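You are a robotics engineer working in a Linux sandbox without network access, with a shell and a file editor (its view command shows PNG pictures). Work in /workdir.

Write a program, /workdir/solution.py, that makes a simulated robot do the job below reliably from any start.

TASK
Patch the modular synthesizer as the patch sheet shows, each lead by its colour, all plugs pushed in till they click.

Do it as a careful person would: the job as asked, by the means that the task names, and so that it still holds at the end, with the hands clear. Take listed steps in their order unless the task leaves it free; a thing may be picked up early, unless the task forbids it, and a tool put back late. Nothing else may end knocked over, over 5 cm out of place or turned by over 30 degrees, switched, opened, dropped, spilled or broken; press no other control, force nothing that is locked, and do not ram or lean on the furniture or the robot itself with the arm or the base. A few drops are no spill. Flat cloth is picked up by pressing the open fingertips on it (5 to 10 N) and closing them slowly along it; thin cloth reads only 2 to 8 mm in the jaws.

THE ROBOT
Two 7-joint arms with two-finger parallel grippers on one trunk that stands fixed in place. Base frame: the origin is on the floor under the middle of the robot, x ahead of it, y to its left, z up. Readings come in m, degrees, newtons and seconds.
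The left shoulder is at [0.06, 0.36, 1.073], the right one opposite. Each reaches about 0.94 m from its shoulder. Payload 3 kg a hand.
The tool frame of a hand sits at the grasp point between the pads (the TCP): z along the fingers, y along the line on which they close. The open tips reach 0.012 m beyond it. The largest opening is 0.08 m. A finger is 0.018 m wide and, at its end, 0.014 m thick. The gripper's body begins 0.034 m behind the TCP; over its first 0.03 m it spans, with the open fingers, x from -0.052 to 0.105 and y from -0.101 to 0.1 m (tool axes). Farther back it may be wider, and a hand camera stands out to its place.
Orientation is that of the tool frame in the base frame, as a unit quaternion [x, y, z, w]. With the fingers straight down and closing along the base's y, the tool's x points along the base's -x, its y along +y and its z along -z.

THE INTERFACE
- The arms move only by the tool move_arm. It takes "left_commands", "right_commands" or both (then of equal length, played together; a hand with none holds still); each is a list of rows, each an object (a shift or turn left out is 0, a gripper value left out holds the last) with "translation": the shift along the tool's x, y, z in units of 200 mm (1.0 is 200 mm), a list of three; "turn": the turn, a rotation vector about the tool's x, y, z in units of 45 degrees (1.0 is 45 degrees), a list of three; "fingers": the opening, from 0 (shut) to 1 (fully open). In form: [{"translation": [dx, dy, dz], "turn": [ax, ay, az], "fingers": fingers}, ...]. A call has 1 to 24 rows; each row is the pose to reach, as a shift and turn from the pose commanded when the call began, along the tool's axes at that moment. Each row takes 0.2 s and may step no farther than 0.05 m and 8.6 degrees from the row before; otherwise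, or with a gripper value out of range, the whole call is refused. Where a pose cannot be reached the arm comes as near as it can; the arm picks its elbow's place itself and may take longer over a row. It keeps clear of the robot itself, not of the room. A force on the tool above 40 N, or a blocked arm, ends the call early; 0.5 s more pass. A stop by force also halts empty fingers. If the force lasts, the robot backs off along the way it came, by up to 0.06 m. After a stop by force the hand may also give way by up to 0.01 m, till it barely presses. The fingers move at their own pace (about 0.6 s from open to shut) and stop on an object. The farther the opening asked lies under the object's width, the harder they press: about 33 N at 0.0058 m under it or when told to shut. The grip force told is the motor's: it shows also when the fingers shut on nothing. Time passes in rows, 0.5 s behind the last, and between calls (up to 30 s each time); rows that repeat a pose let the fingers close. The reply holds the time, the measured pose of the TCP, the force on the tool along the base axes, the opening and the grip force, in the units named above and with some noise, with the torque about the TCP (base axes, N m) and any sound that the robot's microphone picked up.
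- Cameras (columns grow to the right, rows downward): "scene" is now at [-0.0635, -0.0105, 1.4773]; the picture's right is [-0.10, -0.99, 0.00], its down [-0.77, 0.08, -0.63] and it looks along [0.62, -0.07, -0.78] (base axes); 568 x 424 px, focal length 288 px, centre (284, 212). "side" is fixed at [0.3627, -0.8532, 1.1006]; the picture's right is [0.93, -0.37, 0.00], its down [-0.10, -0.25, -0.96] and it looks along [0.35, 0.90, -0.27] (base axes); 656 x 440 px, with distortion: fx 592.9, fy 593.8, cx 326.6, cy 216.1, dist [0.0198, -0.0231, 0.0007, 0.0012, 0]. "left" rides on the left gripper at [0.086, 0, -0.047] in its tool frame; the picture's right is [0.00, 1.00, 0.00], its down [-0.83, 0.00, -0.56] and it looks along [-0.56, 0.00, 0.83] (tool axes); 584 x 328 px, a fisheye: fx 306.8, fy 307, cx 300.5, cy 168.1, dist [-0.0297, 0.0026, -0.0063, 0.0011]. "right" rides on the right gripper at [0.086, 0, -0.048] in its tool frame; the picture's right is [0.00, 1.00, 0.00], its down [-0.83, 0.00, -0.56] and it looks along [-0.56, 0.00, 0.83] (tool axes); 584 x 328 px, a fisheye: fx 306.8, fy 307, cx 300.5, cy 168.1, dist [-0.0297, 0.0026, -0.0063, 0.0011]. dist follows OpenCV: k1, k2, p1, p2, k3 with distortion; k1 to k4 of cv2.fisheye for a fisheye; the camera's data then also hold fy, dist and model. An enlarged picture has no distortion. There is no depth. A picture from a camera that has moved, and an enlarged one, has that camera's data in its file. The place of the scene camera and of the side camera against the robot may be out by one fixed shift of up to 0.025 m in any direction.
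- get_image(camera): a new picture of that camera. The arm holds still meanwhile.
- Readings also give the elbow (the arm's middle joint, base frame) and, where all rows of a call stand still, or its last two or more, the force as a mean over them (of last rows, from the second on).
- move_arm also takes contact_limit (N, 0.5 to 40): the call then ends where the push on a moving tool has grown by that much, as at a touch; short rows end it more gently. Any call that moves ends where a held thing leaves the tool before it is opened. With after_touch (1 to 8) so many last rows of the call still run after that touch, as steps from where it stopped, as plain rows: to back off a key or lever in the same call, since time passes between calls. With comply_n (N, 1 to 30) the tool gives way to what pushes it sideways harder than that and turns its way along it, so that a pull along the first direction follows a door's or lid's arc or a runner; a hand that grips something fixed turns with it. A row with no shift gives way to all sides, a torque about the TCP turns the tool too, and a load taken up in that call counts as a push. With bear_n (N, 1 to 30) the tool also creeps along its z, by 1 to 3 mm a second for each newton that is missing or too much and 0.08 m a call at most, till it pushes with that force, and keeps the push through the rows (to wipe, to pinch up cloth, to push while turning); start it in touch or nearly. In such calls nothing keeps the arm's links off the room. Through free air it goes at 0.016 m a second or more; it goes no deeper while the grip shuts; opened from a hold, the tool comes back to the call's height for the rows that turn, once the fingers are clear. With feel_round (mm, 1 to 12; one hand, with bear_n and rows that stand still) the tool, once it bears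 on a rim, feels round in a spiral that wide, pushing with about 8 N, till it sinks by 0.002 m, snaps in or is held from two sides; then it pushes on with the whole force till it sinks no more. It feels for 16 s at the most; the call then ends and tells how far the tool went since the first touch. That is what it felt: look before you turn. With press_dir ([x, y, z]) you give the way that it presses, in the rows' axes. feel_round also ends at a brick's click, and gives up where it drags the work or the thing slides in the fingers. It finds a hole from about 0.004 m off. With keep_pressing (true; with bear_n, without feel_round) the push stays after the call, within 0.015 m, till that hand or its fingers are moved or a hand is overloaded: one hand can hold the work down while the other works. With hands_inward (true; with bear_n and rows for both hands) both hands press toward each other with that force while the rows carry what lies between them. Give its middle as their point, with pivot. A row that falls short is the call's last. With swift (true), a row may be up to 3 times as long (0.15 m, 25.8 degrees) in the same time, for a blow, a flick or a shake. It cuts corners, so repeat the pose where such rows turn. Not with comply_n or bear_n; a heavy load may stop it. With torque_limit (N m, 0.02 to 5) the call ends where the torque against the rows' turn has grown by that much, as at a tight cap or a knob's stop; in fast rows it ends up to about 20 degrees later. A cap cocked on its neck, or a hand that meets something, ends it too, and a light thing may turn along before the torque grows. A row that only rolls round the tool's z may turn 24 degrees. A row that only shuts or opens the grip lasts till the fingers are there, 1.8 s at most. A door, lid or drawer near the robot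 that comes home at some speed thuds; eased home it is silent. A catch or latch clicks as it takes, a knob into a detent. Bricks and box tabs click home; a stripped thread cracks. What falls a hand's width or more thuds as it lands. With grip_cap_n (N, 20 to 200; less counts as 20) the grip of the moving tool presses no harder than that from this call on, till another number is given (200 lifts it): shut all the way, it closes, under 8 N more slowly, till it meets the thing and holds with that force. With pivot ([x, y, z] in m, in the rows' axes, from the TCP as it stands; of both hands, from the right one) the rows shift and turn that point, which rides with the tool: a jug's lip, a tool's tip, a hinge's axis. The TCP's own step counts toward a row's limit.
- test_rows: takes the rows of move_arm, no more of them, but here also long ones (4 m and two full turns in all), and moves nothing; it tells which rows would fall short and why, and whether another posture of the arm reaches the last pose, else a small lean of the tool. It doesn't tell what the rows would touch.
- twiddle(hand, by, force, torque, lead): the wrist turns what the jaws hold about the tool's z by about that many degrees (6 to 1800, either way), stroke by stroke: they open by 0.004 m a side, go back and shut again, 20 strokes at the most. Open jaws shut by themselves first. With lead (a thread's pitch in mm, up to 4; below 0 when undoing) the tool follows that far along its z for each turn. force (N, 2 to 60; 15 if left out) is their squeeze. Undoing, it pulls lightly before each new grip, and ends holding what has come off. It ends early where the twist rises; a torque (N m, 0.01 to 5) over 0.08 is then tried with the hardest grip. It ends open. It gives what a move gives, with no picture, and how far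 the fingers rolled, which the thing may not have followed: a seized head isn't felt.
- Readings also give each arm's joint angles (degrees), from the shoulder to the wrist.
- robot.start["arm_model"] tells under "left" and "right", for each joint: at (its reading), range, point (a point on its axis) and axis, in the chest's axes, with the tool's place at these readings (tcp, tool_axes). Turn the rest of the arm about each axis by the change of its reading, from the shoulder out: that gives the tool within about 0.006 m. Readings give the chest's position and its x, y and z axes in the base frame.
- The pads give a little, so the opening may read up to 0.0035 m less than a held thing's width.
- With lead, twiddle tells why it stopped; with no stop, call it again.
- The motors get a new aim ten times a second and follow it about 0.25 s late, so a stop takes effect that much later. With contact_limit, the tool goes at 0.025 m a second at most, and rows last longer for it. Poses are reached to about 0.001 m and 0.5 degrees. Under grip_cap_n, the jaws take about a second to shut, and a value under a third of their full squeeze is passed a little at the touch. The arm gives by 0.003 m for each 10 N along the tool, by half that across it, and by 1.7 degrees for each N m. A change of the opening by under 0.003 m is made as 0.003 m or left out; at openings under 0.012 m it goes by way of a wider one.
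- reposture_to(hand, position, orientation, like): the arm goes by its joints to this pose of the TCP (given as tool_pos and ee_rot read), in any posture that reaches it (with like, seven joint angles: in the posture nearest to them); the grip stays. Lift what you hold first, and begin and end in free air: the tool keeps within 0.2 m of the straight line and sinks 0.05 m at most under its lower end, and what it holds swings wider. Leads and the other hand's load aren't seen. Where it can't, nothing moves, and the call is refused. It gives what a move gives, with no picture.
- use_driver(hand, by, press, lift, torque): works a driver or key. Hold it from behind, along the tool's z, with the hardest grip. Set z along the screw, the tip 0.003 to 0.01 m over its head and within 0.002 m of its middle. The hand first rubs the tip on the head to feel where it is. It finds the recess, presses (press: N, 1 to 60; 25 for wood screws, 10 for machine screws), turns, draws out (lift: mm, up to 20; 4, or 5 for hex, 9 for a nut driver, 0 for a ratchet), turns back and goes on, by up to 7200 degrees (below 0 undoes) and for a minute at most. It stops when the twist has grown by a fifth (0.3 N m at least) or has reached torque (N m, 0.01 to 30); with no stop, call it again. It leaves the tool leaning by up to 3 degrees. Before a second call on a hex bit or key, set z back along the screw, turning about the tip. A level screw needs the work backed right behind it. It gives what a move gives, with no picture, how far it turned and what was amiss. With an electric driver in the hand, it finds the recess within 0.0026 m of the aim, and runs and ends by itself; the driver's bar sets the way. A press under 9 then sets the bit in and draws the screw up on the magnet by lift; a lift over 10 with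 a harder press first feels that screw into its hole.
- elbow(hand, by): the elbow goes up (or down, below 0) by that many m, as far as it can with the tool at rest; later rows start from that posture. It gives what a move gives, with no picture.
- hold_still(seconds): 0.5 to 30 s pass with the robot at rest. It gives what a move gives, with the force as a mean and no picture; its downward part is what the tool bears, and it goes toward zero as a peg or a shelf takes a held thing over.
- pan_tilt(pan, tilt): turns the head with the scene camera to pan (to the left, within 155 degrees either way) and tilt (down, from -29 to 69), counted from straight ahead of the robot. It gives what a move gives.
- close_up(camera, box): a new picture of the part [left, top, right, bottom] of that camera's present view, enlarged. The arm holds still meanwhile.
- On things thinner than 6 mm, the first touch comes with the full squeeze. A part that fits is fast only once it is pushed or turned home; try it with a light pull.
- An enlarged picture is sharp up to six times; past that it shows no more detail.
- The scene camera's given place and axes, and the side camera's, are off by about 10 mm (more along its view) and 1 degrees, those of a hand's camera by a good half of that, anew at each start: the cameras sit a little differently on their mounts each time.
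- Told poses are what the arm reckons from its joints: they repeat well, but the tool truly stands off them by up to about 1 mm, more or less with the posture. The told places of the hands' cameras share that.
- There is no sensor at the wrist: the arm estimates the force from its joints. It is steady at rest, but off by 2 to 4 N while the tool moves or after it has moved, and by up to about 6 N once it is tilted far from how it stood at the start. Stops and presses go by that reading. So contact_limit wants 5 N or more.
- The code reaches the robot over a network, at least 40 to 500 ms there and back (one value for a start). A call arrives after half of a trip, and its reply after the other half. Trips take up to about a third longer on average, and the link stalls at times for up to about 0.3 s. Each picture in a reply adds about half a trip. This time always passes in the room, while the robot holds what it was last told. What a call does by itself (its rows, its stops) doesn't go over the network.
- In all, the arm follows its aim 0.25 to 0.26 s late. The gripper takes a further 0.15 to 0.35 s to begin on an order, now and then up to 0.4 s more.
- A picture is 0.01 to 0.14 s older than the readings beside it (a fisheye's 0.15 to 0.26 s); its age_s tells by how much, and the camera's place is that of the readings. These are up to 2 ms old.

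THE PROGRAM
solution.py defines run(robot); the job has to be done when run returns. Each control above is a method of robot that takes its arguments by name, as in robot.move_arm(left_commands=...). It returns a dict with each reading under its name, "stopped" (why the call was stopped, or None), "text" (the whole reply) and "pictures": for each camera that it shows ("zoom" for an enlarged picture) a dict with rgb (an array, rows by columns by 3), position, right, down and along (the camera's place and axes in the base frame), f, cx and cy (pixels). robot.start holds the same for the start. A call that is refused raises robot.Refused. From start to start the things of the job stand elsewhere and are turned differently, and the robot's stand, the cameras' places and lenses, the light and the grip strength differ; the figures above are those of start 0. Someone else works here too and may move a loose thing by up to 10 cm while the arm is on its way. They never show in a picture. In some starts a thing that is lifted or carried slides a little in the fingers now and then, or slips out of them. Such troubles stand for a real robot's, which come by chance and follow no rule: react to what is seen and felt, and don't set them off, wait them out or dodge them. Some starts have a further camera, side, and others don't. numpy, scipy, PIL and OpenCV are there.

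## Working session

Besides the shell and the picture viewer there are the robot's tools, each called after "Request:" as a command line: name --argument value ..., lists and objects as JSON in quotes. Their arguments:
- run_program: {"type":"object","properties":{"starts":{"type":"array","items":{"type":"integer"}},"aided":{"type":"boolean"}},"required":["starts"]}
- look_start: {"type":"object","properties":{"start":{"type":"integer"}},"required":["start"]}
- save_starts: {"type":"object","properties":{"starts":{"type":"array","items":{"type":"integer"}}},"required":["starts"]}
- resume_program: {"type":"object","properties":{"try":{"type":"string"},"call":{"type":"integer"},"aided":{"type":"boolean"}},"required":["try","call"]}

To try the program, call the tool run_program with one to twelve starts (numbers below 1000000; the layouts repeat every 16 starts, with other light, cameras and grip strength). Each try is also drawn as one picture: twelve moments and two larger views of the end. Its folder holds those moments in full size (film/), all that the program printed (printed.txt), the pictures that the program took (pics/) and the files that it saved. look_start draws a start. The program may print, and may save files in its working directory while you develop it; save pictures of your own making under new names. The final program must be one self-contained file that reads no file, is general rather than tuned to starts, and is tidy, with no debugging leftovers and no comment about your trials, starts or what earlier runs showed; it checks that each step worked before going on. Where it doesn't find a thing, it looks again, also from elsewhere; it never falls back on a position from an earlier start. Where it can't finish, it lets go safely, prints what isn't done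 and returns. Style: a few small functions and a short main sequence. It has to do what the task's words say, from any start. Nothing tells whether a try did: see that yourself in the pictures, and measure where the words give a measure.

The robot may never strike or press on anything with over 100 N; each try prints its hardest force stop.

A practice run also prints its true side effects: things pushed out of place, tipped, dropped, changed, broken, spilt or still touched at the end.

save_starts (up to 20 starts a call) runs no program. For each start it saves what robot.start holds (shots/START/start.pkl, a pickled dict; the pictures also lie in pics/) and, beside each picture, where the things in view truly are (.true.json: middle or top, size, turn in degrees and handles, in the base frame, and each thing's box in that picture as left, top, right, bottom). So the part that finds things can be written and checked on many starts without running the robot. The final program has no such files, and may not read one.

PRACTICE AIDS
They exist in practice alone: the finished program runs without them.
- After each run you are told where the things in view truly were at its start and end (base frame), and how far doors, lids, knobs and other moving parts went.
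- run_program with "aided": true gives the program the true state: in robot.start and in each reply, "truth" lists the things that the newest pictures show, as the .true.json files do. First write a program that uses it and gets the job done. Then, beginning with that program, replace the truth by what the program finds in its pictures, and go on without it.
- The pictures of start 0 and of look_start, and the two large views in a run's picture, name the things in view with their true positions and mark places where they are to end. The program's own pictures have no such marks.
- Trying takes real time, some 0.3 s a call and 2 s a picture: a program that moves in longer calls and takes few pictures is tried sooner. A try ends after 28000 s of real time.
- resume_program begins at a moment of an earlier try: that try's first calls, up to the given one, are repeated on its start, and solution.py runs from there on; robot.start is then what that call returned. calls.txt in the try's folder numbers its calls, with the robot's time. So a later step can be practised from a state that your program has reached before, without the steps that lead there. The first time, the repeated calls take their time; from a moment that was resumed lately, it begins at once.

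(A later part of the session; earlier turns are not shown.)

Request:
run_program --starts '[0,3,5]'

```text
start 0: the program ran to its end; ended at 114 s after 76 calls; force stops 0; side effects: syn pink lead a is still touched; picture: runs/011_start0/film.png
truly, at the start (base frame, m): yellow patch lead middle [0.679, 0.228, 0.743]; yellow plug middle [0.656, 0.135, 0.745], turned -68.0 degrees; yellow plug middle [0.617, 0.155, 0.745], turned -167.0 degrees; green patch lead middle [0.573, -0.277, 0.743]; green plug middle [0.593, -0.183, 0.745], turned 15.0 degrees; green plug middle [0.633, -0.202, 0.745], turned 5.0 degrees; red patch lead middle [0.886, 0.368, 0.743]; red plug middle [0.891, 0.272, 0.745], turned -150.0 degrees; red plug middle [0.847, 0.28, 0.745], turned -150.0 degrees; blue patch lead middle [0.638, 0.398, 0.743]; blue plug middle [0.67, 0.308, 0.745], turned -134.0 degrees; blue plug middle [0.626, 0.303, 0.745], turned -34.0 degrees; orange patch lead middle [0.663, -0.365, 0.743]; orange plug middle [0.606, -0.288, 0.745], turned 62.0 degrees; orange plug middle [0.645, -0.27, 0.745], turned 64.0 degrees; purple patch lead middle [0.635, -0.101, 0.743]
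truly, at the end (base frame, m): yellow patch lead middle [0.679, 0.228, 0.743]; yellow plug middle [0.656, 0.135, 0.745], turned -68.0 degrees; yellow plug middle [0.617, 0.155, 0.745], turned -167.0 degrees; green patch lead middle [0.573, -0.277, 0.743]; green plug middle [0.593, -0.183, 0.745], turned 15.0 degrees; green plug middle [0.633, -0.202, 0.745], turned 5.0 degrees; red patch lead middle [0.886, 0.368, 0.743]; red plug middle [0.891, 0.272, 0.745], turned -150.0 degrees; red plug middle [0.847, 0.28, 0.745], turned -150.0 degrees; blue patch lead middle [0.638, 0.398, 0.743]; blue plug middle [0.67, 0.308, 0.745], turned -134.0 degrees; blue plug middle [0.626, 0.303, 0.745], turned -34.0 degrees; orange patch lead middle [0.663, -0.365, 0.743]; orange plug middle [0.606, -0.288, 0.745], turned 63.0 degrees; orange plug middle [0.645, -0.27, 0.745], turned 44.0 degrees; purple patch lead middle [0.635, -0.101, 0.743]
pink the plug did not click

start 3: the program ran to its end; ended at 156 s after 140 calls; force stops 0; side effects: none; picture: runs/011_start3/film.png
truly, at the start (base frame, m): yellow patch lead middle [0.638, 0.265, 0.743]; yellow plug middle [0.63, 0.172, 0.745], turned -49.0 degrees; yellow plug middle [0.587, 0.182, 0.745], turned -156.0 degrees; green patch lead middle [0.613, -0.315, 0.743]; green plug middle [0.611, -0.218, 0.745], turned 28.0 degrees; green plug middle [0.654, -0.228, 0.745], turned 128.0 degrees; red patch lead middle [0.787, 0.37, 0.743]; red plug middle [0.791, 0.275, 0.745], turned -151.0 degrees; red plug middle [0.748, 0.283, 0.745], turned -151.0 degrees; blue patch lead middle [0.629, 0.36, 0.743]; blue plug middle [0.606, 0.267, 0.745], turned -68.0 degrees; blue plug middle [0.567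, 0.288, 0.745], turned -68.0 degrees; orange patch lead middle [0.673, -0.414, 0.743]; orange plug middle [0.647, -0.322, 0.745], turned 142.0 degrees; orange plug middle [0.691, -0.32, 0.745], turned 43.0 degrees; purple patch lead middle [0.526, -0.023, 0.743]
truly, at the end (base frame, m): yellow patch lead middle [0.638, 0.265, 0.743]; yellow plug middle [0.63, 0.172, 0.745], turned -49.0 degrees; yellow plug middle [0.587, 0.182, 0.745], turned -156.0 degrees; green patch lead middle [0.613, -0.315, 0.743]; green plug middle [0.61, -0.218, 0.745], turned 35.0 degrees; green plug middle [0.654, -0.228, 0.745], turned 128.0 degrees; red patch lead middle [0.787, 0.37, 0.743]; red plug middle [0.791, 0.275, 0.745], turned -151.0 degrees; red plug middle [0.748, 0.283, 0.745], turned -151.0 degrees; blue patch lead middle [0.629, 0.36, 0.743]; blue plug middle [0.606, 0.267, 0.745], turned -68.0 degrees; blue plug middle [0.567, 0.288, 0.745], turned -68.0 degrees; orange patch lead middle [0.673, -0.414, 0.743]; orange plug middle [0.647, -0.322, 0.745], turned 142.0 degrees; orange plug middle [0.691, -0.32, 0.745], turned 43.0 degrees; purple patch lead middle [0.526, -0.023, 0.743]
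pink the fingers landed on something

start 5: the program ran to its end; ended at 121 s after 95 calls; force stops 0; side effects: none; picture: runs/011_start5/film.png
truly, at the start (base frame, m): yellow patch lead middle [0.674, 0.384, 0.743]; yellow plug middle [0.723, 0.302, 0.745], turned -22.0 degrees; yellow plug middle [0.681, 0.289, 0.745], turned -122.0 degrees; green patch lead middle [0.75, -0.395, 0.743]; green plug middle [0.679, -0.331, 0.745], turned 75.0 degrees; green plug middle [0.715, -0.306, 0.745], turned 175.0 degrees; red patch lead middle [0.853, 0.4, 0.743]; red plug middle [0.861, 0.305, 0.745], turned -149.0 degrees; red plug middle [0.817, 0.311, 0.745], turned -148.0 degrees; blue patch lead middle [0.549, 0.313, 0.743]; blue plug middle [0.622, 0.252, 0.745], turned -103.0 degrees; blue plug middle [0.587, 0.225, 0.745], turned -3.0 degrees; orange patch lead middle [0.586, -0.301, 0.743]; orange plug middle [0.583, -0.205, 0.745], turned 135.0 degrees; orange plug middle [0.626, -0.214, 0.745], turned 29.0 degrees; purple patch lead middle [0.594, -0.121, 0.743]
truly, at the end (base frame, m): yellow patch lead middle [0.674, 0.384, 0.743]; yellow plug middle [0.723, 0.302, 0.745], turned -22.0 degrees; yellow plug middle [0.681, 0.289, 0.745], turned -122.0 degrees; green patch lead middle [0.75, -0.395, 0.743]; green plug middle [0.679, -0.331, 0.745], turned 75.0 degrees; green plug middle [0.713, -0.307, 0.745], turned 139.0 degrees; red patch lead middle [0.853, 0.4, 0.743]; red plug middle [0.861, 0.305, 0.745], turned -149.0 degrees; red plug middle [0.817, 0.311, 0.745], turned -148.0 degrees; blue patch lead middle [0.549, 0.313, 0.743]; blue plug middle [0.622, 0.252, 0.745], turned -103.0 degrees; blue plug middle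 [0.587, 0.225, 0.745], turned -3.0 degrees; orange patch lead middle [0.586, -0.301, 0.743]; orange plug middle [0.583, -0.205, 0.745], turned 135.0 degrees; orange plug middle [0.626, -0.213, 0.745], turned 28.0 degrees; purple patch lead middle [0.594, -0.121, 0.743]
pink the plug is not where it was seen
```

```bash
cd /workdir && ls && ls runs | tail -20 && cat mk.sh && wc -l p/* && cat p/a_base.py p/a_vis.py
```

```text
__pycache__
ba0.py
dev.py
dv.py
e1.py
e2.py
e3.py
e4.py
e5.py
e6.py
e7.py
kin.py
lib0.py
lib1.py
mk.sh
mont.py
p
pics
runs
shots
side0.py
solution.py
start0
t1.py
t2.py
t3.py
t4.py
t5.py
t6.py
t7.py
v
004_start0
005_start0
006_start0
007_start0
008_start0
009_start0
009_start12
009_start2
009_start4
009_start5
009_start9
010_start0
010_start12
010_start2
010_start4
010_start5
010_start9
011_start0
011_start3
011_start5
cd /workdir; cat p/a_base.py p/a_vis.py p/a_wplug.py p/b_arm.py p/c_job.py p/dbg.py "$@" > solution.py; python3 -m py_compile solution.py; date
  151 p/a_base.py
   83 p/a_vis.py
  107 p/a_wplug.py
  131 p/b_arm.py
  365 p/c_job.py
   27 p/dbg.py
  864 total
"""Patches a modular synthesizer as its patch sheet shows.

Each plug is taken off the table, passed for a moment to the other hand so that
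it can be gripped along the fingers, and then pushed into its jack.
Lengths are in metres and angles in degrees.
"""
import cv2
import numpy as np
from scipy.optimize import least_squares
from scipy.spatial.transform import Rotation

# The synthesizer in its own frame: x to the right along the rows of jacks, y to
# the back, z up, origin on top of the first jack.
JACKS = {name: np.array([x, y, 0]) / 1000 for name, (x, y) in {
    'LFO SQUARE': (0, 0), 'LFO TRIANGLE': (0, -36), 'VCO PITCH': (48, 0),
    'VCO FM': (48, -36), 'VCO RAMP': (84, 0), 'VCO PULSE': (84, -36),
    'KEYS PITCH': (132, 0), 'KEYS GATE': (132, -36), 'FILTER IN': (175, 0),
    'FILTER CV': (175, -36), 'FILTER OUT': (211, 0), 'ENV OUT': (259, 0),
    'ENV GATE': (259, -36), 'VCA IN': (307, 0), 'VCA CV': (307, -36),
    'VCA OUT': (343, 0), 'MAIN IN': (381, 0), 'MAIN PHONES': (381, -36)}.items()}
MODULE_EDGES = np.array([-25, 25, 107, 157, 229, 289, 361, 401]) / 1000
MODULE_IS_LIGHT = np.array([0, 1, 0, 1, 1, 0, 1, 0, 0])
CASE = np.array([[-0.038, -0.062, -0.054], [0.414, 0.072, 0.002]])
BENCH_HEIGHT = 0.74

# The sheet in its own frame: origin at its lower left corner, x to the right, y up its face.
SHEET_SIZE = np.array([0.40, 0.305])
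DIAGRAM = {name: np.array([0.033, 0.188]) + place[:2] * [0.9, 1.125] for name, place in JACKS.items()}

# Hue, its tolerance, saturation and least brightness of the leads.
COLOURS = {'yellow': (47, 11, 0.75, 0.2), 'green': (134, 30, 0.55, 0.1), 'red': (1, 11, 0.7, 0.12),
           'blue': (223, 22, 0.67, 0.1), 'orange': (24, 11, 0.75, 0.25), 'purple': (269, 22, 0.53, 0.1),
           'pink': (330, 19, 0.35, 0.33)}

# A plug in its own frame: x along the pin, origin on the shoulder that seats on the jack.
PIN, BARREL, RELIEF, PLUG_RADIUS = 0.014, 0.024, 0.010, 0.0055

# The hand camera in the tool frame.
LENS = np.array([0.086, 0, -0.047])
GAZE = np.array([-0.56, 0, 0.83])
UP = np.array([0, 0, 1.0])


class Trouble(Exception):
    """A step did not work; the plug has to be found again."""


# ---------------------------------------------------------------- geometry

def unit(vector):
    return np.asarray(vector, float) / np.linalg.norm(vector)


def frame(angles):
    """Tool axes for (yaw, tilt, roll); all zero is fingers down, camera toward the robot."""
    yaw, tilt, roll = angles
    return Rotation.from_euler('ZYX', [yaw, 180 - tilt, roll], degrees=True).as_matrix()


class Pose:
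    """A rigid frame; calling it takes its own points to the outer frame."""

    def __init__(self, origin, axes):
        self.origin, self.axes = np.asarray(origin, float), np.asarray(axes, float)

    @classmethod
    def level(cls, origin, heading):
        return cls(origin, Rotation.from_euler('z', heading, degrees=True).as_matrix())

    def __call__(self, points):
        return np.asarray(points) @ self.axes.T + self.origin

    def local(self, points):
        return (np.asarray(points) - self.origin) @ self.axes

    def nudged(self, shift, turn=(0, 0, 0)):
        """This frame shifted and turned (rotation vector, radians) along its own axes."""
        return Pose(self(shift), self.axes @ Rotation.from_rotvec(turn).as_matrix())

    @property
    def heading(self):
        return np.degrees(np.arctan2(self.axes[1, 0], self.axes[0, 0]))


class View:
    """A picture (colours from 0 to 1) with the pose and the lens of its camera."""

    def __init__(self, rgb, pose, data):
        self.rgb, self.pose, self.data = rgb, pose, data

    @classmethod
    def of(cls, picture, gains=1):
        axes = np.stack([picture['right'], picture['down'], picture['along']], 1)
        return cls(np.float32(picture['rgb'] * (gains / 255)), Pose(picture['position'], axes), picture)

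    def mounted(self, error):
        """The same view with the camera's told pose corrected by a shift and a turn."""
        return View(self.rgb, self.pose.nudged(error[:3], error[3:]), self.data)

    def project(self, points):
        """Pixel indices (column, row) of points in the base frame."""
        data, local = self.data, self.pose.local(points)
        if data.get('model') == 'fisheye':
            radius = np.hypot(local[..., 0], local[..., 1]) + 1e-12
            angle = np.arctan2(radius, local[..., 2])
            scale = angle * np.polyval([*data['dist'][::-1], 1], angle ** 2) / radius
        else:
            scale = 1 / np.maximum(local[..., 2], 1e-6)
        focal = [data['f'], data.get('fy', data['f'])]
        return local[..., :2] * scale[..., None] * focal + [data['cx'] - 0.5, data['cy'] - 0.5]

    def sees(self, point, margin=0):
        pixel = self.project(point)
        return bool(np.all(pixel >= margin) and np.all(pixel < np.array(self.rgb.shape[1::-1]) - margin))

    def flatten(self, plane, low, high, step, image=None):
        """The picture as it lies on the xy plane of a pose: rows along y, columns along x."""
        xs, ys = (np.arange(a, b + step / 2, step) for a, b in zip(low, high))
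        grid = np.stack(np.meshgrid(xs, ys, [0.0]), -1)[:, :, 0]
        return sample(self.rgb if image is None else image, self.project(plane(grid)))


def sample(image, pixels):
    return cv2.remap(image, pixels.astype(np.float32), None, cv2.INTER_LINEAR)


def grey(rgb):
    return cv2.cvtColor(rgb, cv2.COLOR_RGB2GRAY)


def best_match(image, template, method=cv2.TM_CCOEFF_NORMED):
    """Score and sub-pixel (column, row) of the template's best place."""
    scores = cv2.matchTemplate(image, template.astype(np.float32), method)
    _, score, _, (column, row) = cv2.minMaxLoc(scores[1:-1, 1:-1])
    near = scores[row:row + 3, column:column + 3]
    offset = [(a - c) / min(2 * (a - 2 * b + c), -1e-6) for a, b, c in (near[1], near[:, 1])]
    return score, np.array([column + 1, row + 1]) + np.clip(offset, -1, 1)


def find_panel(view):
    """Score and rough pose of the synthesizer, by its light and dark modules."""
    step, low, high = 0.003, np.array([-0.5, -0.3]), np.array([0.5, 0.3])
    corner = CASE[0, :2] - [0, 0.02]
    xs, ys = np.arange(corner[0], CASE[1, 0], step), np.arange(corner[1], 0.03, step)
    template = np.outer(ys > -0.057, MODULE_IS_LIGHT[np.searchsorted(MODULE_EDGES, xs)])
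    found = []
    for heading in range(-130, -49, 2):
        plane = Pose.level([0.75, 0, BENCH_HEIGHT - CASE[0, 2]], heading)
        score, place = best_match(grey(view.flatten(plane, low, high, step)), template)
        found.append((score, plane.nudged([*(low + place * step - corner), 0])))
    return max(found, key=lambda item: item[0])


def white_balance(view):
    """Gains that make the bench, the largest bright and nearly colourless thing, grey."""
    _, saturation, value = cv2.split(cv2.cvtColor(view.rgb, cv2.COLOR_RGB2HSV))
    bench = np.median(view.rgb[(saturation < 0.2) & (value > 0.3)], 0)
    return bench.mean() / bench


def tint(rgb, colour):
    """For each pixel, from 0 to 1, how surely it has a lead's colour."""
    hue, saturation, value = cv2.split(cv2.cvtColor(rgb, cv2.COLOR_RGB2HSV))
    middle, tolerance, full, darkest = COLOURS[colour]
    off = np.abs((hue - middle + 180) % 360 - 180)
    margins = [(tolerance - off) / 4, (saturation / full - 0.5) / 0.3, (value - darkest) / 0.06]
    return np.clip(np.min(margins, 0) + 0.5, 0, 1).astype(np.float32)


def spot_jacks(view, panel, reach, names=JACKS):
    """Pixels of the empty jacks that show within `reach` of where they should be."""
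    step, half = 0.00015, 0.003
    radius = np.hypot(*np.meshgrid(*[np.arange(-half, half + step / 2, step)] * 2))
    template = np.interp(radius, [0.0019, 0.0026, 0.0028, 0.0034], [0, 1, 1, 0.45])
    found = {}
    for name in names:
        if view.sees(panel(JACKS[name]), 20):
            low = JACKS[name][:2] - reach - half
            score, place = best_match(grey(view.flatten(panel, low, low + 2 * (reach + half), step)), template)
            if score > 0.7:
                found[name] = view.project(panel([*(low + half + place * step), 0]))
    return found


def jack_errors(view, panel, spotted):
    """How far, in mm across the line of sight, the spotted jacks are from their places."""
    places = panel(np.reshape([JACKS[name] for name in spotted], (-1, 3)))
    scale = 1000 * view.pose.local(places)[:, 2:] / view.data['f']
    return (view.project(places) - np.reshape(list(spotted.values()), (-1, 2))) * scale


def calibrate(pictures, panel):
    """Each camera's mount and the panel's pose, from enlarged pictures of the jacks."""
    def unpack(x):
        return x[:12].reshape(2, 6), panel.nudged(x[12:15], [0, 0, x[15]])

    def errors(x):
        mounts, pose = unpack(x)
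        return np.concatenate([jack_errors(view.mounted(mounts[hand]), pose, spotted).ravel()
                               for hand, view, spotted in seen] + [0.1 * x[:12] / np.repeat([0.005, 0.01] * 2, 3)])

    x = np.zeros(16)
    for reach, slack in ((0.016, 3), (0.005, 1), (0.002, 0.3)):
        mounts, pose = unpack(x)
        seen = [(hand, view, spot_jacks(view.mounted(mounts[hand]), pose, reach)) for hand, view in pictures]
        fit = least_squares(errors, x, x_scale=0.01, loss='cauchy', f_scale=slack)
        x = fit.x
    return (*unpack(x), [len(spotted) for _, _, spotted in seen], fit.fun)


def read_sheet(view, panel):
    """The sheet's pose and, for each colour, the two jacks that its diagram marks (or None)."""
    step, low, high = 0.0015, np.array([-0.15, 0.1]), np.array([0.5, 0.27])
    corner = np.min(list(DIAGRAM.values()), 0) - 0.012
    template = np.zeros(np.int32((np.max(list(DIAGRAM.values()), 0) + 0.012 - corner) / step)[::-1], np.float32)
    for place in DIAGRAM.values():
        cv2.circle(template, np.rint((place - corner) / step).astype(int).tolist(), 4, 1, -1)
    tints = {colour: tint(view.rgb, colour) for colour in COLOURS}
    coloured, found = np.max(list(tints.values()), 0), []
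    for distance in np.arange(0.06, 0.2, 0.012):
        for turn in np.radians(np.arange(-16, 17, 2)):
            plane = panel.nudged([0.19, distance, CASE[0, 2]], [0, 0, turn]).nudged([-0.19, 0, 0], [np.pi / 3, 0, 0])
            dots = cv2.morphologyEx(view.flatten(plane, low, high, step, coloured), cv2.MORPH_OPEN, np.ones((3, 3)))
            score, place = best_match(dots, template - template.mean(), cv2.TM_CCORR)
            found.append((score, plane.nudged([*(low + place * step - corner), 0])))
    sheet = max(found, key=lambda item: item[0])[1]
    patch = {}
    for name, place in DIAGRAM.items():
        share = {colour: view.flatten(sheet, place - 0.003, place + 0.003, 0.001, tints[colour]).mean()
                 for colour in COLOURS}
        if max(share.values()) > 0.4:
            patch.setdefault(max(share, key=share.get), []).append(name)
    complete = len(patch) == len(COLOURS) and all(len(ends) == 2 for ends in patch.values())
    return sheet, patch if complete else None
```

```bash
cd /workdir && cat p/a_wplug.py p/b_arm.py p/dbg.py
```

```text
def ring(x, radius, squareness=2.0):
    turn = np.linspace(0, 2 * np.pi, 24, endpoint=False)
    round_ = np.stack([np.cos(turn), np.sin(turn)], 1)
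    return np.c_[np.full(24, x), radius * round_ / np.linalg.norm(round_, squareness, 1, True)]


# Corners of the plug's convex parts: barrel, strain relief and pin.
PLUG_PARTS = [np.vstack([ring(0, PLUG_RADIUS, 3.5), ring(-BARREL, PLUG_RADIUS, 3.5)]),
              np.vstack([ring(-BARREL, 0.0036), ring(-BARREL - RELIEF, 0.0025)]),
              np.vstack([ring(0, 0.00175), ring(PIN - 0.002, 0.00175), ring(PIN, 0.001)])]


def spot_plugs(view, tints, plane, low, high):
    """Scores and rough poses of plug-shaped patches of colour that lie on a level plane."""
    step, headings = 0.0012, np.arange(0, 360, 10)
    flat = view.flatten(plane, low, high, step, tints)
    left, top, width, height = cv2.boundingRect(cv2.erode(np.uint8(flat > 0.5), np.ones((4, 4))))
    if width == 0:
        return []
    flat = np.pad(flat, 45)[top:top + height + 90, left:left + width + 90]
    x, y = np.meshgrid(*[np.arange(-40, 41) * step] * 2)
    scores = []
    for heading in np.radians(headings):
        along, across = x * np.cos(heading) + y * np.sin(heading), np.abs(y * np.cos(heading) - x * np.sin(heading))
        zones = [(0.9, (np.abs(along) < 0.011) & (across < 0.0048)),
                 (0.25, (np.abs(along + 0.024) < 0.011) & (across < 0.002)),
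                 (-0.8, (np.abs(along) < 0.02) & (np.abs(across - 0.0105) < 0.002)),
                 (-0.3, (np.abs(along - 0.021) < 0.005) & (across < 0.005))]
        scores.append(cv2.filter2D(flat, -1, np.float32(sum(gain * zone / zone.sum() for gain, zone in zones))))
    best, found = np.max(scores, 0), []
    while best.max() > 0.55 and len(found) < 4:
        row, column = np.unravel_index(best.argmax(), best.shape)
        heading = headings[np.argmax([score[row, column] for score in scores])]
        middle = plane([*(low + step * (np.array([column + left, row + top]) - 45)), 0])
        found.append((best.max(), Pose.level(middle, plane.heading + heading).nudged([BARREL / 2, 0, 0])))
        rear = np.array([column, row]) - 22 * np.array([np.cos(np.radians(heading)), np.sin(np.radians(heading))])
        cv2.line(best, (int(column), int(row)), rear.astype(int).tolist(), 0, 14)
        cv2.circle(best, (int(column), int(row)), 10, 0, -1)
    return found


def outline(view, plug, spacing):
    """Points of the plug on its outline, their outward directions in the picture, and their parts."""
    hulls, found = [], []
    for corners in PLUG_PARTS:
        pixels = view.project(plug(corners))
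        order = cv2.convexHull(np.float32(pixels), returnPoints=False)[:, 0]
        sides = np.roll(pixels[order], -1, 0) - pixels[order]
        lengths = np.linalg.norm(sides, axis=1) + 1e-9
        hulls.append((corners[order], pixels[order], sides[:, ::-1] * [1, -1] / lengths[:, None], lengths))
    for part, (corners, _, normals, lengths) in enumerate(hulls):
        place = np.interp(np.arange(0, lengths.sum(), spacing), np.r_[0, np.cumsum(lengths)], range(len(lengths) + 1))
        side, share = place.astype(int), place[:, None] % 1
        points = corners[side] * (1 - share) + np.roll(corners, -1, 0)[side] * share
        pixels = view.project(plug(points))
        outside = np.all([((pixels[:, None] - rim) * outward).sum(2).max(1) > 1.5
                          for other, (_, rim, outward, _) in enumerate(hulls) if other != part], 0)
        found.append((points[outside], normals[side][outside], np.full(outside.sum(), part)))
    return [np.concatenate(items) for items in zip(*found)]


def find_edges(view, tints, pixels, normals, coloured, reach):
    """How far along each normal the plug's edge lies, and how clearly it shows (0 to 1)."""
    steps, gap = np.arange(-reach - 3, reach + 3.1, 0.25), 12
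    lines = pixels[:, None] + normals[:, None] * steps[:, None]
    rgb, inside = cv2.GaussianBlur(sample(view.rgb, lines), (13, 1), 3), sample(tints, lines)
    contrast = np.linalg.norm(np.gradient(rgb, axis=1), axis=2)[:, gap:-gap] * 4
    before, after = inside[:, :-2 * gap], inside[:, 2 * gap:]
    fitting = np.where(coloured[:, None], before - after > 0.35, before < 0.5)
    evidence = contrast * fitting * (1 - 0.6 * (steps[gap:-gap] / reach) ** 2)
    in_view = np.all((pixels > 4) & (pixels < np.array(view.rgb.shape[1::-1]) - 5), 1)
    return steps[gap + evidence.argmax(1)], np.clip(evidence.max(1) / 0.03, 0, 1) * in_view


def fit_plug(views, colour, plug, expected, shows=None, reaches=(0.005, 0.003, 0.0015, 0.0008, 0.0005)):
    """The pose that fits the plug's outline to the views, and the share of the barrel's outline that fits.

    `expected(pose)` gives the errors of what is known beforehand, in standard deviations, and
    `shows(points)` tells which points are not hidden.
    """
    tints = [tint(view.rgb, colour) for view in views]
    for reach in reaches:
        measured = []
        for view, image in zip(views, tints):
            scale = view.data['f'] / view.pose.local(plug.origin)[2]
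            points, normals, parts = outline(view, plug, 0.0004 * scale)
            pixels = view.project(plug(points))
            offsets, weights = find_edges(view, image, pixels, normals, parts < 2, max(2, reach * scale))
            weights = weights * np.array([1, 0.6, 0.6])[parts] * (shows(plug(points)) if shows else 1)
            measured.append((view, points, normals, (pixels * normals).sum(1) + offsets, weights, scale, parts))

        def gaps(pose):
            return [((view.project(pose(points)) * normals).sum(1) - edge) / scale
                    for view, points, normals, edge, _, scale, _ in measured]

        def errors(x):
            pose, slack = plug.nudged(x[:3], x[3:]), reach / 3
            soft = [np.arcsinh(gap / slack) / (1 + (gap / slack) ** 2) ** 0.125 * item[4] * 0.4
                    for gap, item in zip(gaps(pose), measured)]
            return np.concatenate([*soft, expected(pose)])

        x = least_squares(errors, np.zeros(6), x_scale=[0.001] * 3 + [0.05] * 3, max_nfev=8).x
        plug = plug.nudged(x[:3], x[3:])
    fits = [((np.abs(gap) < 0.0004) & (item[4] > 0.3))[item[6] == 0].mean() for gap, item in zip(gaps(plug), measured)]
    return plug, min(fits)


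# ---------------------------------------------------------------- the arms

HOME_JOINTS = [5, -15, 0, 135, 0, 60, 5]
SIDEWAYS_JOINTS = [10, 35, 0, 108, 100, 80, -145]


class Arm:
    """One arm with its camera. `position` and `angles` are the pose last commanded."""

    def __init__(self, robot, name):
        self.robot, self.name, self.reply = robot, name, robot.start
        self.side = 1 if name == 'left' else -1
        self.mount, self.gains, self.angles = np.zeros(6), 1, np.zeros(3)
        self.adopt_measured()
        self.first_view = View.of(robot.start['pictures'][name])
        camera = self.first_view.pose
        self.camera = Pose(self.tool.local(camera.origin), self.tool.axes.T @ camera.axes)

    @property
    def tool(self):
        return Pose(self.reply[self.name + '_tool_pos'],
                    Rotation.from_quat(self.reply[self.name + '_ee_rot']).as_matrix())

    @property
    def width(self):
        return self.reply[self.name + '_width']

    def adopt_measured(self):
        turn = Rotation.from_matrix(self.tool.axes @ frame([0, 0, 0]))
        angles = turn.as_euler('ZYX', degrees=True) * [1, -1, -1]
        if abs(self.angles[1]) > 85:
            angles = self.angles.copy()
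        angles[0] += 360 * np.round((self.angles[0] - angles[0]) / 360)
        self.position, self.angles = self.tool.origin, angles

    def path(self, stops, step, pivot):
        """Poses, one per row, through the stops; `pivot` (tool frame) goes straight."""
        position, angles, poses = self.position, self.angles, []
        for goal, goal_angles in stops:
            goal_angles = angles if goal_angles is None else np.array(goal_angles, float)
            start, end = position + frame(angles) @ pivot, goal + frame(goal_angles) @ pivot
            count = max(1, np.linalg.norm(goal - position) / step, np.linalg.norm(goal_angles - angles) / 7.5)
            for part in np.linspace(0, 1, int(np.ceil(count)) + 1)[1:]:
                between = angles + (goal_angles - angles) * part
                poses.append((start + (end - start) * part - frame(between) @ pivot, between))
            position, angles = np.array(goal, float), goal_angles
        return poses

    def rows(self, poses, **extra):
        axes = frame(self.angles)
        return [{'translation': (axes.T @ (position - self.position) / 0.2).tolist(),
                 'turn': (Rotation.from_matrix(axes.T @ frame(angles)).as_rotvec(degrees=True) / 45).tolist(),
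                 **extra} for position, angles in poses]

    def follow(self, stops, step=0.04, pause=0, opening=None, pivot=np.zeros(3), give=0.002, **options):
        """Moves through (position, angles) stops; False if the arm was stopped or fell short."""
        poses = self.path(stops, step, pivot)
        poses += poses[-1:] * pause
        extra = {} if opening is None else {'fingers': opening / 0.08}
        for first in range(0, len(poses), 24):
            batch = poses[first:first + 24]
            self.reply = self.robot.move_arm(**{self.name + '_commands': self.rows(batch, **extra)}, **options)
            self.position, self.angles = batch[-1]
            lag = np.linalg.norm(self.tool.origin - self.position)
            twist = np.degrees(Rotation.from_matrix(self.tool.axes.T @ frame(self.angles)).magnitude())
            failed = self.reply['stopped'] or lag > give + 0.008 or twist > 5
            if failed or lag > give:
                self.adopt_measured()
            if failed:
                return False
        return True

    def move(self, position, angles=None, **options):
        return self.follow([(np.asarray(position, float), angles)], **options)

    def settle(self):
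        """Takes out what the arm lags behind its aim."""
        goal = self.position
        for _ in range(3):
            if np.linalg.norm(self.tool.origin - goal) < 0.00025:
                break
            self.position = self.tool.origin
            self.move(goal, pause=1)

    def grip(self, opening):
        self.move(self.position, opening=opening, give=0.006)
        return self.width

    def look(self):
        picture = self.robot.get_image(camera=self.name)['pictures'][self.name]
        return View.of(picture, self.gains).mounted(self.mount)

    def zoom(self, point, half):
        """An enlarged picture, `half` pixels of the whole view to each side of a point."""
        camera = Pose(self.tool(self.camera.origin), self.tool.axes @ self.camera.axes)
        whole = View(self.first_view.rgb, camera, self.first_view.data).mounted(self.mount)
        middle = np.clip(whole.project(point), half, np.array(whole.rgb.shape[1::-1]) - half).astype(int)
        reply = self.robot.close_up(camera=self.name, box=np.r_[middle - half, middle + half].tolist())
        return View.of(reply['pictures']['zoom'], self.gains).mounted(self.mount)

    def aim(self, point, angles, distance):
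        """Puts the point in the middle of the camera's view."""
        return self.move(point - frame(angles) @ (LENS + distance * GAZE), angles, pause=2)

    def reaches(self, stops):
        """Whether the arm can go through the stops from where it is."""
        poses = self.path(stops, 0.2, np.zeros(3))
        picked = poses[:-1][::max(1, len(poses) // 8)] + poses[-1:]
        return 'every row is in reach' in self.robot.test_rows(**{self.name + '_commands': self.rows(picked)})['text']

    def reposture(self, position, angles, joints):
        """Goes by the joints, so that the elbow stays in; only for an empty hand in free air."""
        self.reply = self.robot.reposture_to(hand=self.name, position=np.asarray(position).tolist(), like=joints,
                                             orientation=Rotation.from_matrix(frame(angles)).as_quat().tolist())
        self.position, self.angles = np.array(position, float), np.array(angles, float)
        if self.reply['stopped'] or np.linalg.norm(self.tool.origin - position) > 0.003:
            self.adopt_measured()

    def park(self):
        """Goes up and out of the other arm's way."""
        home = np.array([0.48, 0.3 * self.side, 1.06])
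        if np.linalg.norm(self.position - home) < 0.01:
            return
        if self.position[2] < 0.98:
            self.move([*self.position[:2], 1.0])
        if abs(self.angles[1]) > 50:
            self.reposture(home, [0, 0, 0], HOME_JOINTS)
        else:
            self.move(home, [0, 0, 0], step=0.048)


_log=open('log.txt','w')
def log(*a):
    print(*a,file=_log,flush=True)
def _brief(r, n):
    extra=[l for l in r['text'].split('\n') if not l.startswith(('left_','right_','chest','head','time','left joints','right joints'))]
    return '%s t=%.1f at %s F %s w %s q %s el %s %s'%(n,r['time'],r[n+'_tool_pos'],r[n+'_contact_force'],r[n+'_width'],np.round(r[n+'_joint angles']).astype(int).tolist(),np.round(r[n+'_elbow'],2).tolist(),extra or '')
_follow=Arm.follow
def _f(self,*a,**k):
    ok=_follow(self,*a,**k); log('   ','ok ' if ok else 'BAD',_brief(self.reply,self.name),np.round(self.angles).tolist()); return ok
Arm.follow=_f
np.set_printoptions(precision=4,suppress=True,linewidth=200)
LIMIT=7
_count=[0]
def show(kind,view,plug,*info):
    _count[0]+=1
    im=view.rgb.copy(); pts,n,parts=outline(view,plug,7)
    for q in view.project(plug(pts)): cv2.circle(im,(int(round(q[0]*16)),int(round(q[1]*16))),14,(0,1,1),-1,cv2.LINE_8,4)
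    cv2.imwrite('d%03d_%s.jpg'%(_count[0],kind),np.uint8(np.clip(im,0,1)*255)[...,::-1])
    log('show',_count[0],kind,*[np.round(i,3) for i in info])
def snapshot(bench):
    for h in bench.hands:
        if h.width>0.013 or h.width<0.001: h.park()
    r=bench.hands[0].robot
    v=View.of(r.get_image(camera='scene')['pictures']['scene']); q=v.project(bench.panel([0.19,-0.06,0])); s=v.data['f']/288
    r.close_up(camera='scene',box=[int(q[0]-115*s),int(q[1]-65*s),int(q[0]+115*s),int(q[1]+65*s)])
```

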